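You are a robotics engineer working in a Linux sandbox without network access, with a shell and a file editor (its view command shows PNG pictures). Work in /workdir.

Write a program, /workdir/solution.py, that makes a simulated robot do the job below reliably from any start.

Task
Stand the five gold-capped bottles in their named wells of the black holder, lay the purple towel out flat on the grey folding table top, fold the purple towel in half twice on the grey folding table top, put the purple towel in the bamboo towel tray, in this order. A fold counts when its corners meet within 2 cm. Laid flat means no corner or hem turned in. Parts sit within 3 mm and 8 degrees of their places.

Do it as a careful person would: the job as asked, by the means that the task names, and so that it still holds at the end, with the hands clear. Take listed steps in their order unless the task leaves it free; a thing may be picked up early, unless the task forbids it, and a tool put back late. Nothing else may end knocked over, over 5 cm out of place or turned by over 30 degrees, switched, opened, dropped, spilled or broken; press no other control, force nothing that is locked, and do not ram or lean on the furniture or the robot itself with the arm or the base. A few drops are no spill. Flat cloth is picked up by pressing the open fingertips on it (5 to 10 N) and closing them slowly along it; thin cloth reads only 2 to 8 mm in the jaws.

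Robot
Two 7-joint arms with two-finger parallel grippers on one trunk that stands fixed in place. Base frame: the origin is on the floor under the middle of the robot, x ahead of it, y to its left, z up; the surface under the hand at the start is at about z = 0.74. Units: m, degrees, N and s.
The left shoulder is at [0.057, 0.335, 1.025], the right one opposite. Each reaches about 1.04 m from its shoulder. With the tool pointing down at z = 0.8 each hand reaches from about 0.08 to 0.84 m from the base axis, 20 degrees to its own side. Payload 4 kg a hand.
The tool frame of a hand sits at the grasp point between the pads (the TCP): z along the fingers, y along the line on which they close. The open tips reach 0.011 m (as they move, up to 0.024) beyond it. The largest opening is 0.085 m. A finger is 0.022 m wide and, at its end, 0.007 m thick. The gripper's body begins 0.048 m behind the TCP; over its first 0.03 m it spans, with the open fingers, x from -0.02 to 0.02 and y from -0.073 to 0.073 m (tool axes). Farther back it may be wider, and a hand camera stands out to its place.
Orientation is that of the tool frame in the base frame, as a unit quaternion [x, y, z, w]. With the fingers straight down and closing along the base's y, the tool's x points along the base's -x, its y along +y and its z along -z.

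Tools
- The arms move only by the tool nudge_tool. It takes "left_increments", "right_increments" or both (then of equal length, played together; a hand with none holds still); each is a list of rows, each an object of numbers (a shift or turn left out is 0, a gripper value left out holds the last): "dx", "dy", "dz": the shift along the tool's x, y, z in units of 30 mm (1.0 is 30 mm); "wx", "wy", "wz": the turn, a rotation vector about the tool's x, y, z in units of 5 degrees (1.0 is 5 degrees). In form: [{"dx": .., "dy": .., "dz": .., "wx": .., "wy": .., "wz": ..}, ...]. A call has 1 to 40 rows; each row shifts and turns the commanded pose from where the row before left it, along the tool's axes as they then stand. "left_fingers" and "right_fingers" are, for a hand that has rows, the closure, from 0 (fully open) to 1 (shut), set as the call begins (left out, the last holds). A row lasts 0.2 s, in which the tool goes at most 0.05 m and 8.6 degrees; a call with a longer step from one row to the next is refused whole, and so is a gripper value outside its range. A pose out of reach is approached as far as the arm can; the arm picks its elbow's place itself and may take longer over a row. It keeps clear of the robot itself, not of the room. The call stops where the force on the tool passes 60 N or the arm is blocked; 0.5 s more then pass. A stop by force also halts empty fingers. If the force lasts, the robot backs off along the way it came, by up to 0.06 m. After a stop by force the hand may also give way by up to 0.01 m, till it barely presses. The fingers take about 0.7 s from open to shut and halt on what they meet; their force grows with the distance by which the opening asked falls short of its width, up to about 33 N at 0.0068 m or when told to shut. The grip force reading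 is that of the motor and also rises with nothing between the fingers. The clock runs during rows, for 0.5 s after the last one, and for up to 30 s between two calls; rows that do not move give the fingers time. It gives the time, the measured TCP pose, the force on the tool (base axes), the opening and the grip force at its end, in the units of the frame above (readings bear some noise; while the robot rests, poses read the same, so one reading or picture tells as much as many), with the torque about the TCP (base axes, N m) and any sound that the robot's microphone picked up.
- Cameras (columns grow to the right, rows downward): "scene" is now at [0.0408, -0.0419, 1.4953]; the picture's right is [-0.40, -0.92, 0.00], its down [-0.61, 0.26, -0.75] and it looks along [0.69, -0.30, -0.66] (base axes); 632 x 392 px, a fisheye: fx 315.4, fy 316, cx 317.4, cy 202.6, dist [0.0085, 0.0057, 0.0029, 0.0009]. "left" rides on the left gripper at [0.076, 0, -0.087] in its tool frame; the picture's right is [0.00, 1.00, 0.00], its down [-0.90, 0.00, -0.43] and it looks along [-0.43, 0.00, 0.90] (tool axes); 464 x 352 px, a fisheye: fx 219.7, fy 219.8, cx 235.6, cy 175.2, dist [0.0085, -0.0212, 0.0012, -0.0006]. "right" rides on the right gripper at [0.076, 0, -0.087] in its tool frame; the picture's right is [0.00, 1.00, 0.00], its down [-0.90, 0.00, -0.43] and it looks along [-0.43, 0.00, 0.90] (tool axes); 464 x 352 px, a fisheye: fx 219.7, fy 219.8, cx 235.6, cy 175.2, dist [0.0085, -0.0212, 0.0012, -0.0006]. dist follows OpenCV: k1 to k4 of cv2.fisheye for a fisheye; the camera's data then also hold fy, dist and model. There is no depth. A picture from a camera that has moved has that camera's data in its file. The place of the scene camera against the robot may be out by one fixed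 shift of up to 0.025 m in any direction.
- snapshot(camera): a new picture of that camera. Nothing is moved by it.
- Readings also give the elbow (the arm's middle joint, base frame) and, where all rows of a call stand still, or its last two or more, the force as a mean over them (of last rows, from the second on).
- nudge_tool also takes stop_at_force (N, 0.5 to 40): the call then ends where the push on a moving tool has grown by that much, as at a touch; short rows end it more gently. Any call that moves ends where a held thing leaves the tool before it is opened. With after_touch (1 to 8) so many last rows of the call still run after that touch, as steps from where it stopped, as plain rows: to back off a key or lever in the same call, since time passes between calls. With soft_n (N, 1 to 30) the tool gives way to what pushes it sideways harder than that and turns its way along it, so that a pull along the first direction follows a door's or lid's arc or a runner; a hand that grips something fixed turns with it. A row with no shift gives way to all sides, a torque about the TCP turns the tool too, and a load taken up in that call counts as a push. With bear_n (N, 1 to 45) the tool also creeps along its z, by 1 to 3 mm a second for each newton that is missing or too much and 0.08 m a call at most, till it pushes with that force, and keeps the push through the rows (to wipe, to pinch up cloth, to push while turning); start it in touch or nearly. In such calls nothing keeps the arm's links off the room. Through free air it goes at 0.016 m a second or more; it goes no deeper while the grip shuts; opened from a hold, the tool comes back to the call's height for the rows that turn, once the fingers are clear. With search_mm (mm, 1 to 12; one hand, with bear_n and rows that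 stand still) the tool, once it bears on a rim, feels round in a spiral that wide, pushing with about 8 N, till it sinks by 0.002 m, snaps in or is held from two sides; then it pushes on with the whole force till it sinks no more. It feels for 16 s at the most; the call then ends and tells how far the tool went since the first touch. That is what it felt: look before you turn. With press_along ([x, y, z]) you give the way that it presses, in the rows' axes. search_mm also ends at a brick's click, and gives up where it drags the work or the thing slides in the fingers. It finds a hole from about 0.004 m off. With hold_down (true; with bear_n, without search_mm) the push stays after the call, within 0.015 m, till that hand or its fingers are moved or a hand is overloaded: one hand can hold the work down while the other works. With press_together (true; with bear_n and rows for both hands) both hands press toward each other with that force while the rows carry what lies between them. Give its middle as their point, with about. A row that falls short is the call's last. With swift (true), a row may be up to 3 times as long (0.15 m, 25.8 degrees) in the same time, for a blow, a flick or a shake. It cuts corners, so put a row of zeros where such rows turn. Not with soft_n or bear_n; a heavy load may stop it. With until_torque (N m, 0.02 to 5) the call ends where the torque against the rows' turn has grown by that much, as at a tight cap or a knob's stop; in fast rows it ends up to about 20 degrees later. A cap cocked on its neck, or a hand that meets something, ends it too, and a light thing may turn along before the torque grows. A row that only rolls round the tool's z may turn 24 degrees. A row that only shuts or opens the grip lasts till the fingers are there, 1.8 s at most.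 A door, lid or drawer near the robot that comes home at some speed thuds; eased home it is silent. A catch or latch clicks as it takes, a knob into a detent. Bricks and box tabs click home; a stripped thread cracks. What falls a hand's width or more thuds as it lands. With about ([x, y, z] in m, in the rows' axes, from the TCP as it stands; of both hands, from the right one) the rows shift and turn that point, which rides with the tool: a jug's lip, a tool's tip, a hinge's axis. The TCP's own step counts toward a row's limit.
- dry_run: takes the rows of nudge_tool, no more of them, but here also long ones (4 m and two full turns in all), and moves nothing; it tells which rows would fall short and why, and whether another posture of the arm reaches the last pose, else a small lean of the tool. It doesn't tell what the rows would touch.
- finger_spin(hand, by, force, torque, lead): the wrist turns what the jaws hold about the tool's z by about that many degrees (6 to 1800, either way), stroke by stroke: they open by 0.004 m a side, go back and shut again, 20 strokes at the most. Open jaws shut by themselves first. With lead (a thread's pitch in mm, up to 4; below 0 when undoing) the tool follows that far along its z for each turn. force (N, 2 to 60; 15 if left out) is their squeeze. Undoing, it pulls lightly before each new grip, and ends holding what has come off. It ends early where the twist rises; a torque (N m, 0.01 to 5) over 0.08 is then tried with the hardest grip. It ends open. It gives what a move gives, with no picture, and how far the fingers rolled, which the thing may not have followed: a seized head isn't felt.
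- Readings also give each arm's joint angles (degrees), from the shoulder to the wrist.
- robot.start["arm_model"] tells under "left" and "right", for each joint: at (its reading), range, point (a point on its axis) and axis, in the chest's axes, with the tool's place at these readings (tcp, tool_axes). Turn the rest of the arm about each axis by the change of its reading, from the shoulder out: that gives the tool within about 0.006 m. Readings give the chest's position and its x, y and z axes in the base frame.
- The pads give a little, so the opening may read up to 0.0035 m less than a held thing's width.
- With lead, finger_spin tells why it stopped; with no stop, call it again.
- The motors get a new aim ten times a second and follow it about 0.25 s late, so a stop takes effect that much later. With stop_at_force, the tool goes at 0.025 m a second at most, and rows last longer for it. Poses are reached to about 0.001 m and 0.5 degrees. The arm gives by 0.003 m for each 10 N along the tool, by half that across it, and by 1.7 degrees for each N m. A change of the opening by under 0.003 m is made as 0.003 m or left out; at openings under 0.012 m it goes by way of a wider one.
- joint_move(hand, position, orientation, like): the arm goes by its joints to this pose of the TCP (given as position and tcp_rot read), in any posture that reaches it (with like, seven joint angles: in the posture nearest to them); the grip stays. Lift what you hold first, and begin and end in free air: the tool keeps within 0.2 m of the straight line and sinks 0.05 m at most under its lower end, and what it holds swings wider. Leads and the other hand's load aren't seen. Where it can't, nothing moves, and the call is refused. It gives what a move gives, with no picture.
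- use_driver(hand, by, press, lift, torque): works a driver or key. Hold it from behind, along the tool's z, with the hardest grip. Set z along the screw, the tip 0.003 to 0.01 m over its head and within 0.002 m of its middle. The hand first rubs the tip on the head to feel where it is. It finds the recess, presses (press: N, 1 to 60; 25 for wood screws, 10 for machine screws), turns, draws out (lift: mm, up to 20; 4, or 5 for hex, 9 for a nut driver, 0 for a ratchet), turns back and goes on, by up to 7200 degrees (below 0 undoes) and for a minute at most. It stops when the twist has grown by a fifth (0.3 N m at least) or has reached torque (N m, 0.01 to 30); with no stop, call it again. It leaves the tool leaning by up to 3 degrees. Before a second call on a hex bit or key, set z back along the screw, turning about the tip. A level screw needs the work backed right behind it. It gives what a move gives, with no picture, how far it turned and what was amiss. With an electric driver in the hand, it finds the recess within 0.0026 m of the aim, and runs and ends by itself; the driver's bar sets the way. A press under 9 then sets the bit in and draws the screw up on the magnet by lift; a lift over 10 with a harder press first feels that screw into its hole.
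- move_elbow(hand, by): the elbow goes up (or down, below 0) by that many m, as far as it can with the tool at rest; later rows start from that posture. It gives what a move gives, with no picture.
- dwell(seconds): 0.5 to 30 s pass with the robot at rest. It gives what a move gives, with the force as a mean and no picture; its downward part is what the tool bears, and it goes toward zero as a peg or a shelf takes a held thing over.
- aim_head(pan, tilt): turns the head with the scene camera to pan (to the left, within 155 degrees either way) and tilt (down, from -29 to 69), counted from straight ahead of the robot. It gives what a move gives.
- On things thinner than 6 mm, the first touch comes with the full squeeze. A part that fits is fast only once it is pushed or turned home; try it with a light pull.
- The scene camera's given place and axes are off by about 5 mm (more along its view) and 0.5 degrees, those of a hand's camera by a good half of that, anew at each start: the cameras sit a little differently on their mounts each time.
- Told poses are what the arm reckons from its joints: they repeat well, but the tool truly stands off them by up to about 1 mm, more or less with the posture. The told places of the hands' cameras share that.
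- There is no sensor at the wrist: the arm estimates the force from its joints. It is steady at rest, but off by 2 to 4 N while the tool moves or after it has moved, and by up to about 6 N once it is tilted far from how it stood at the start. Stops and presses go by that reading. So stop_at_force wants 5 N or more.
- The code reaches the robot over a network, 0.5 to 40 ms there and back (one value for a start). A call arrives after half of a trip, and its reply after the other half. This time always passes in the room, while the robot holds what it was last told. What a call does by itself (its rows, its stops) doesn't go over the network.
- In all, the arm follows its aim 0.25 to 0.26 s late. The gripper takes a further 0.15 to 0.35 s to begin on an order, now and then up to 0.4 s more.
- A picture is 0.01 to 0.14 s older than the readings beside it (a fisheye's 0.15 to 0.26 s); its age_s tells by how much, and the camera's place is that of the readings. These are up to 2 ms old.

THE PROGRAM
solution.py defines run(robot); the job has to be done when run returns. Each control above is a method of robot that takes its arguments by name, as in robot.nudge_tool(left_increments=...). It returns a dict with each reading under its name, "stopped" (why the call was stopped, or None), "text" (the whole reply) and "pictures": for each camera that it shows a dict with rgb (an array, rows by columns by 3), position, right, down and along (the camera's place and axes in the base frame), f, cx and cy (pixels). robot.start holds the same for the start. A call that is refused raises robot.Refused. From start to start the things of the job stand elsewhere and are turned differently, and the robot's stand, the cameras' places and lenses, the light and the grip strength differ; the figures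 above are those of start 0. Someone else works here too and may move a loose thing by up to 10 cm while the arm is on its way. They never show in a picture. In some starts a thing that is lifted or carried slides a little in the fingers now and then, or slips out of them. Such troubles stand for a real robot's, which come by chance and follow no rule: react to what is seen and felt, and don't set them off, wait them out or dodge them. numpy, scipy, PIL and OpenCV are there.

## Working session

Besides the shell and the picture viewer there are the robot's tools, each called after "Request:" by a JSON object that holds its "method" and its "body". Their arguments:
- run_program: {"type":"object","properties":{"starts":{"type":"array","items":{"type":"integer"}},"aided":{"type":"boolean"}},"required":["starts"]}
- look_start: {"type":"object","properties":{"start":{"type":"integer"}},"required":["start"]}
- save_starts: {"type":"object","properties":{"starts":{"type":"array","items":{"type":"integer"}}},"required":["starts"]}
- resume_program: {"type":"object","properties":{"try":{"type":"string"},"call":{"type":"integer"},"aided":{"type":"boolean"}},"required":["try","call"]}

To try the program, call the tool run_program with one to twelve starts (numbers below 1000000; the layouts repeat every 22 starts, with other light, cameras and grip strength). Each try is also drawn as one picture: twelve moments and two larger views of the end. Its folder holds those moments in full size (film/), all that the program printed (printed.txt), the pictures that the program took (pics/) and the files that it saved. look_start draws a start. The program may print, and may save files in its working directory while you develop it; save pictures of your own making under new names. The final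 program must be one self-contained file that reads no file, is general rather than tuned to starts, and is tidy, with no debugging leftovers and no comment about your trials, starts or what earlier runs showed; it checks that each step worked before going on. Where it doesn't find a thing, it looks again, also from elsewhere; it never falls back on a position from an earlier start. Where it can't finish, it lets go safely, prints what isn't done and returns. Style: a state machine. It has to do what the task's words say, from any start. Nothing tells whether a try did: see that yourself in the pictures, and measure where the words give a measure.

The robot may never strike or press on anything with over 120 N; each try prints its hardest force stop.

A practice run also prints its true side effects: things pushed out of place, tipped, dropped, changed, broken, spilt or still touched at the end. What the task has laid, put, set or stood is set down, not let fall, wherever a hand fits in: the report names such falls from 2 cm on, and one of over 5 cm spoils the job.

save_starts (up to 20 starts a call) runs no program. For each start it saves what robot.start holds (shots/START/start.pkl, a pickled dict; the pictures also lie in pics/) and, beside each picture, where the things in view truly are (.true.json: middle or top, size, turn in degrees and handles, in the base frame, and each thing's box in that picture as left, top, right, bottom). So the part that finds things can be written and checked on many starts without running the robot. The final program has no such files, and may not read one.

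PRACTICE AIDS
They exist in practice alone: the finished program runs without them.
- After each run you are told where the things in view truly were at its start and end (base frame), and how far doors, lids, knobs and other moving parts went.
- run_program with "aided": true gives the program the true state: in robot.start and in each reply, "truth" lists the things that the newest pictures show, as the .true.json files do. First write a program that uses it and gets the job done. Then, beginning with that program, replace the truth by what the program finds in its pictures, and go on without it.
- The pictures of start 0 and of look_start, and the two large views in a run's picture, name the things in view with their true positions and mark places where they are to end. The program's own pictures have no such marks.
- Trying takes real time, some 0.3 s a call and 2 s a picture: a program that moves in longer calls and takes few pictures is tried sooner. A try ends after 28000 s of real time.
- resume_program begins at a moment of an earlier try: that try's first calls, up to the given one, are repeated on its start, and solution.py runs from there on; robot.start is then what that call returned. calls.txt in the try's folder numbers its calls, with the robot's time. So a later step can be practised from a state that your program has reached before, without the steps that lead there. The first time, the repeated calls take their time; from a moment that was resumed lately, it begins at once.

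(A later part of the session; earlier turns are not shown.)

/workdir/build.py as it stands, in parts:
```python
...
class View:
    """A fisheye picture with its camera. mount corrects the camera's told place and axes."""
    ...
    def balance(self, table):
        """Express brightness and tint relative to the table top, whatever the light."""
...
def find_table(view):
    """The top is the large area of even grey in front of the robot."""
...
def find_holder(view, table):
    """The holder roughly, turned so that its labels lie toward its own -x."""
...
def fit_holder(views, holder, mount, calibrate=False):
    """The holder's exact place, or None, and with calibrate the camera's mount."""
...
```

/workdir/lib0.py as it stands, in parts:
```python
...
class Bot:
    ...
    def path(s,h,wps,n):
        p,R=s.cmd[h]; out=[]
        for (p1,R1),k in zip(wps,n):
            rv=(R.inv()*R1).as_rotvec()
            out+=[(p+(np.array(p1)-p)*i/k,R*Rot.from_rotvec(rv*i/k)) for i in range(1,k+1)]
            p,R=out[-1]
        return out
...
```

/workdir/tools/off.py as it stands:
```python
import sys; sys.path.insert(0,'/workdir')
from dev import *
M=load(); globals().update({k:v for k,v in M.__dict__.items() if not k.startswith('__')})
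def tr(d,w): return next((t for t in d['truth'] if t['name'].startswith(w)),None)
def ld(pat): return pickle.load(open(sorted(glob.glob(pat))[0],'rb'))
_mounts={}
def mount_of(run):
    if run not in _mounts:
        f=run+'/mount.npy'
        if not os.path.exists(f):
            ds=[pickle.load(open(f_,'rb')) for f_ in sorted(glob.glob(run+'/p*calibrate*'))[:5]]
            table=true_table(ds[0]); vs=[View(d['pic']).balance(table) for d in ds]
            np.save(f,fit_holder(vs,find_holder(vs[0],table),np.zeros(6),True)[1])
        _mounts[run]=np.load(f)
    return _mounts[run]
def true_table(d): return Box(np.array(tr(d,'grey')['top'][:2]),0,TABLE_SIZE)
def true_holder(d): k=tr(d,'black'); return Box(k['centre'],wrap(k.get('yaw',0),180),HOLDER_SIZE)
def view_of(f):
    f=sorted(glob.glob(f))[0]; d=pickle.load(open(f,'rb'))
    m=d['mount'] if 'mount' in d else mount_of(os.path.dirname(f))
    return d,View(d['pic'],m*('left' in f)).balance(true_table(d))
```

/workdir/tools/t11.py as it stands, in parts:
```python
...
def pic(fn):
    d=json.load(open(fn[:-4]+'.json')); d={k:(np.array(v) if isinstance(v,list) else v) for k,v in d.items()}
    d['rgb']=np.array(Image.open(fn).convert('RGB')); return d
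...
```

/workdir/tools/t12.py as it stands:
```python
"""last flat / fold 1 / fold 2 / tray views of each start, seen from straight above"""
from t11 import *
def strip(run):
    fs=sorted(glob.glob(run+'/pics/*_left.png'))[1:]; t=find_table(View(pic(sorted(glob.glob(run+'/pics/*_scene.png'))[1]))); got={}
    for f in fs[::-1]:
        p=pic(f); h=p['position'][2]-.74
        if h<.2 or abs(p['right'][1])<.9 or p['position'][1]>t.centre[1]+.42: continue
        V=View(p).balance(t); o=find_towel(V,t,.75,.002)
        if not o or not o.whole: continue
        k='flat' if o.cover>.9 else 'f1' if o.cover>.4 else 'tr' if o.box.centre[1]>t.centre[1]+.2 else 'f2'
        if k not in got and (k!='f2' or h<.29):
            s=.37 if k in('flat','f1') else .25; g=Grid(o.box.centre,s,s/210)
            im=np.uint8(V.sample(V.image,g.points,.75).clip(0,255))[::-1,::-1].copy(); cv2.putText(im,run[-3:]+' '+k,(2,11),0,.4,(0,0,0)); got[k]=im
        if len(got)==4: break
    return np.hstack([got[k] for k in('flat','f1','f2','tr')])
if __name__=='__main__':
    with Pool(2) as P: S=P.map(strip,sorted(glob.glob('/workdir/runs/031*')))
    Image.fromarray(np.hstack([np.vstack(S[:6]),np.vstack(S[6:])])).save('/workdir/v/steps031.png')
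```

```bash
cd /workdir/tools; sed -i 's/if not o or not o.whole: continue/if not o or norm(o.box.centre-p["position"][:2])>.16: continue/; s/got\[k\] for k in/got.get(k,np.zeros((210,210,3),np.uint8)) for k in/; s/(k!=.f2. or h<.29)/(k!="f2" or h<.31)/' t12.py; timeout 300 python t12.py; cat > t14.py <<'E'
from t11 import *
run='/workdir/runs/031_start347'; fs=sorted(glob.glob(run+'/pics/*_left.png'))[1:]; t=find_table(View(pic(sorted(glob.glob(run+'/pics/*_scene.png'))[1])))
vs=[View(pic(f)).balance(t) for f in fs[:5]]; H,mount=fit_holder(vs,find_holder(vs[0],t),np.zeros(6),True)
for f in fs:
    n=int(os.path.basename(f)[:3])
    if 128<n<190:
        p=pic(f); b=fit_holder([View(p,mount).balance(t)],H,mount)[0]; print(n,'cam',mm(p['position']),b and (mm(b.centre),round(b.yaw,1)))
E
timeout 100 python t14.py
```

```text
130 cam [530, 250, 960] ([569, 252], np.float64(0.1))
132 cam [404, 320, 1070] ([569, 252], np.float64(0.0))
134 cam [476, 390, 1070] ([569, 252], np.float64(-0.0))
137 cam [543, 426, 938] ([569, 251], np.float64(0.1))
149 cam [405, 320, 1070] ([569, 253], np.float64(-0.1))
152 cam [720, 304, 1071] ([569, 252], np.float64(0.1))
154 cam [719, 304, 940] None
165 cam [403, 319, 1068] ([564, 254], np.float64(2.7))
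168 cam [730, 305, 1071] ([563, 253], np.float64(2.9))
170 cam [738, 381, 937] None
177 cam [520, 236, 969] ([564, 253], np.float64(2.8))
179 cam [568, 252, 1040] ([564, 253], np.float64(2.9))
188 cam [524, 250, 961] ([564, 253], np.float64(2.8))
```

View /workdir/v/steps031.png

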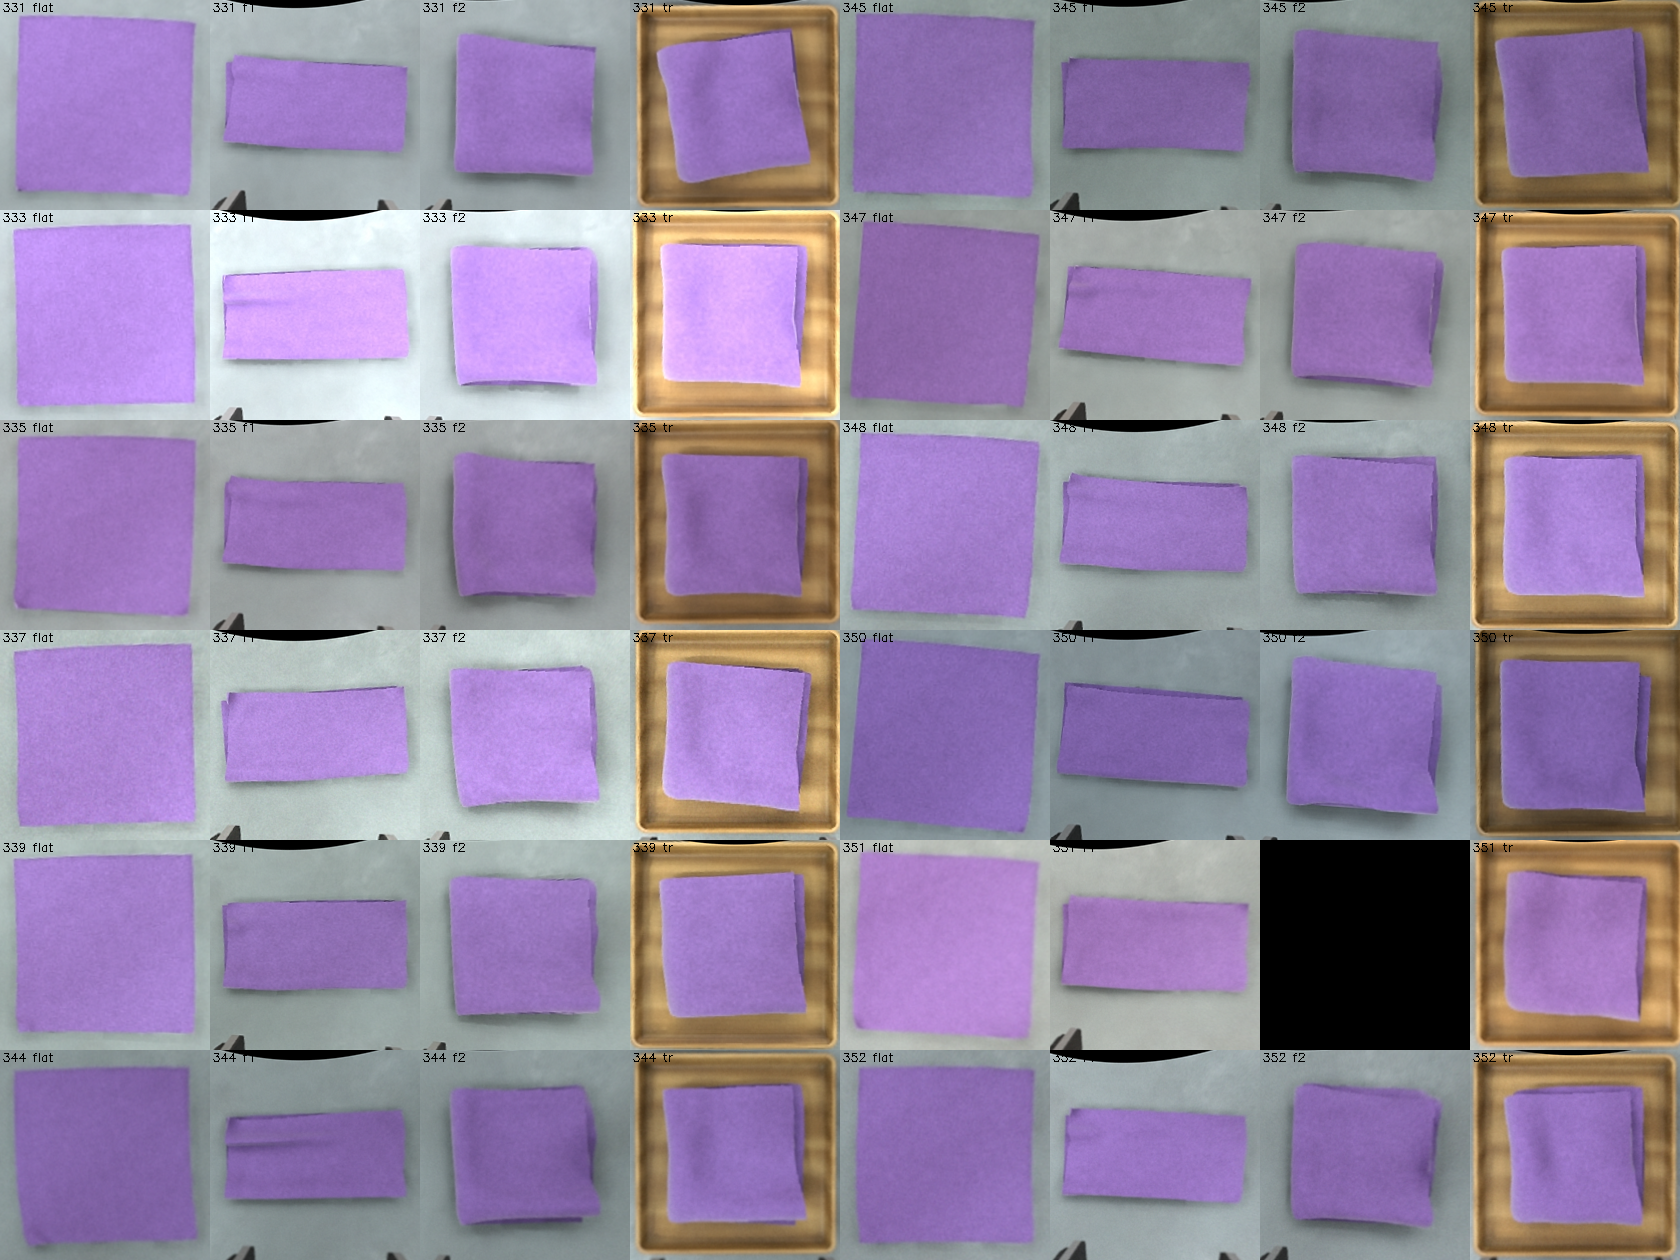

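```bash
cd /workdir && cmp solution.py v/sol_031.py && echo identical && python3 -m py_compile solution.py && echo compiles && grep -nE "open\(|truth|imwrite|\.save\(|pickle" solution.py | head
```

```text
identical
compiles
```

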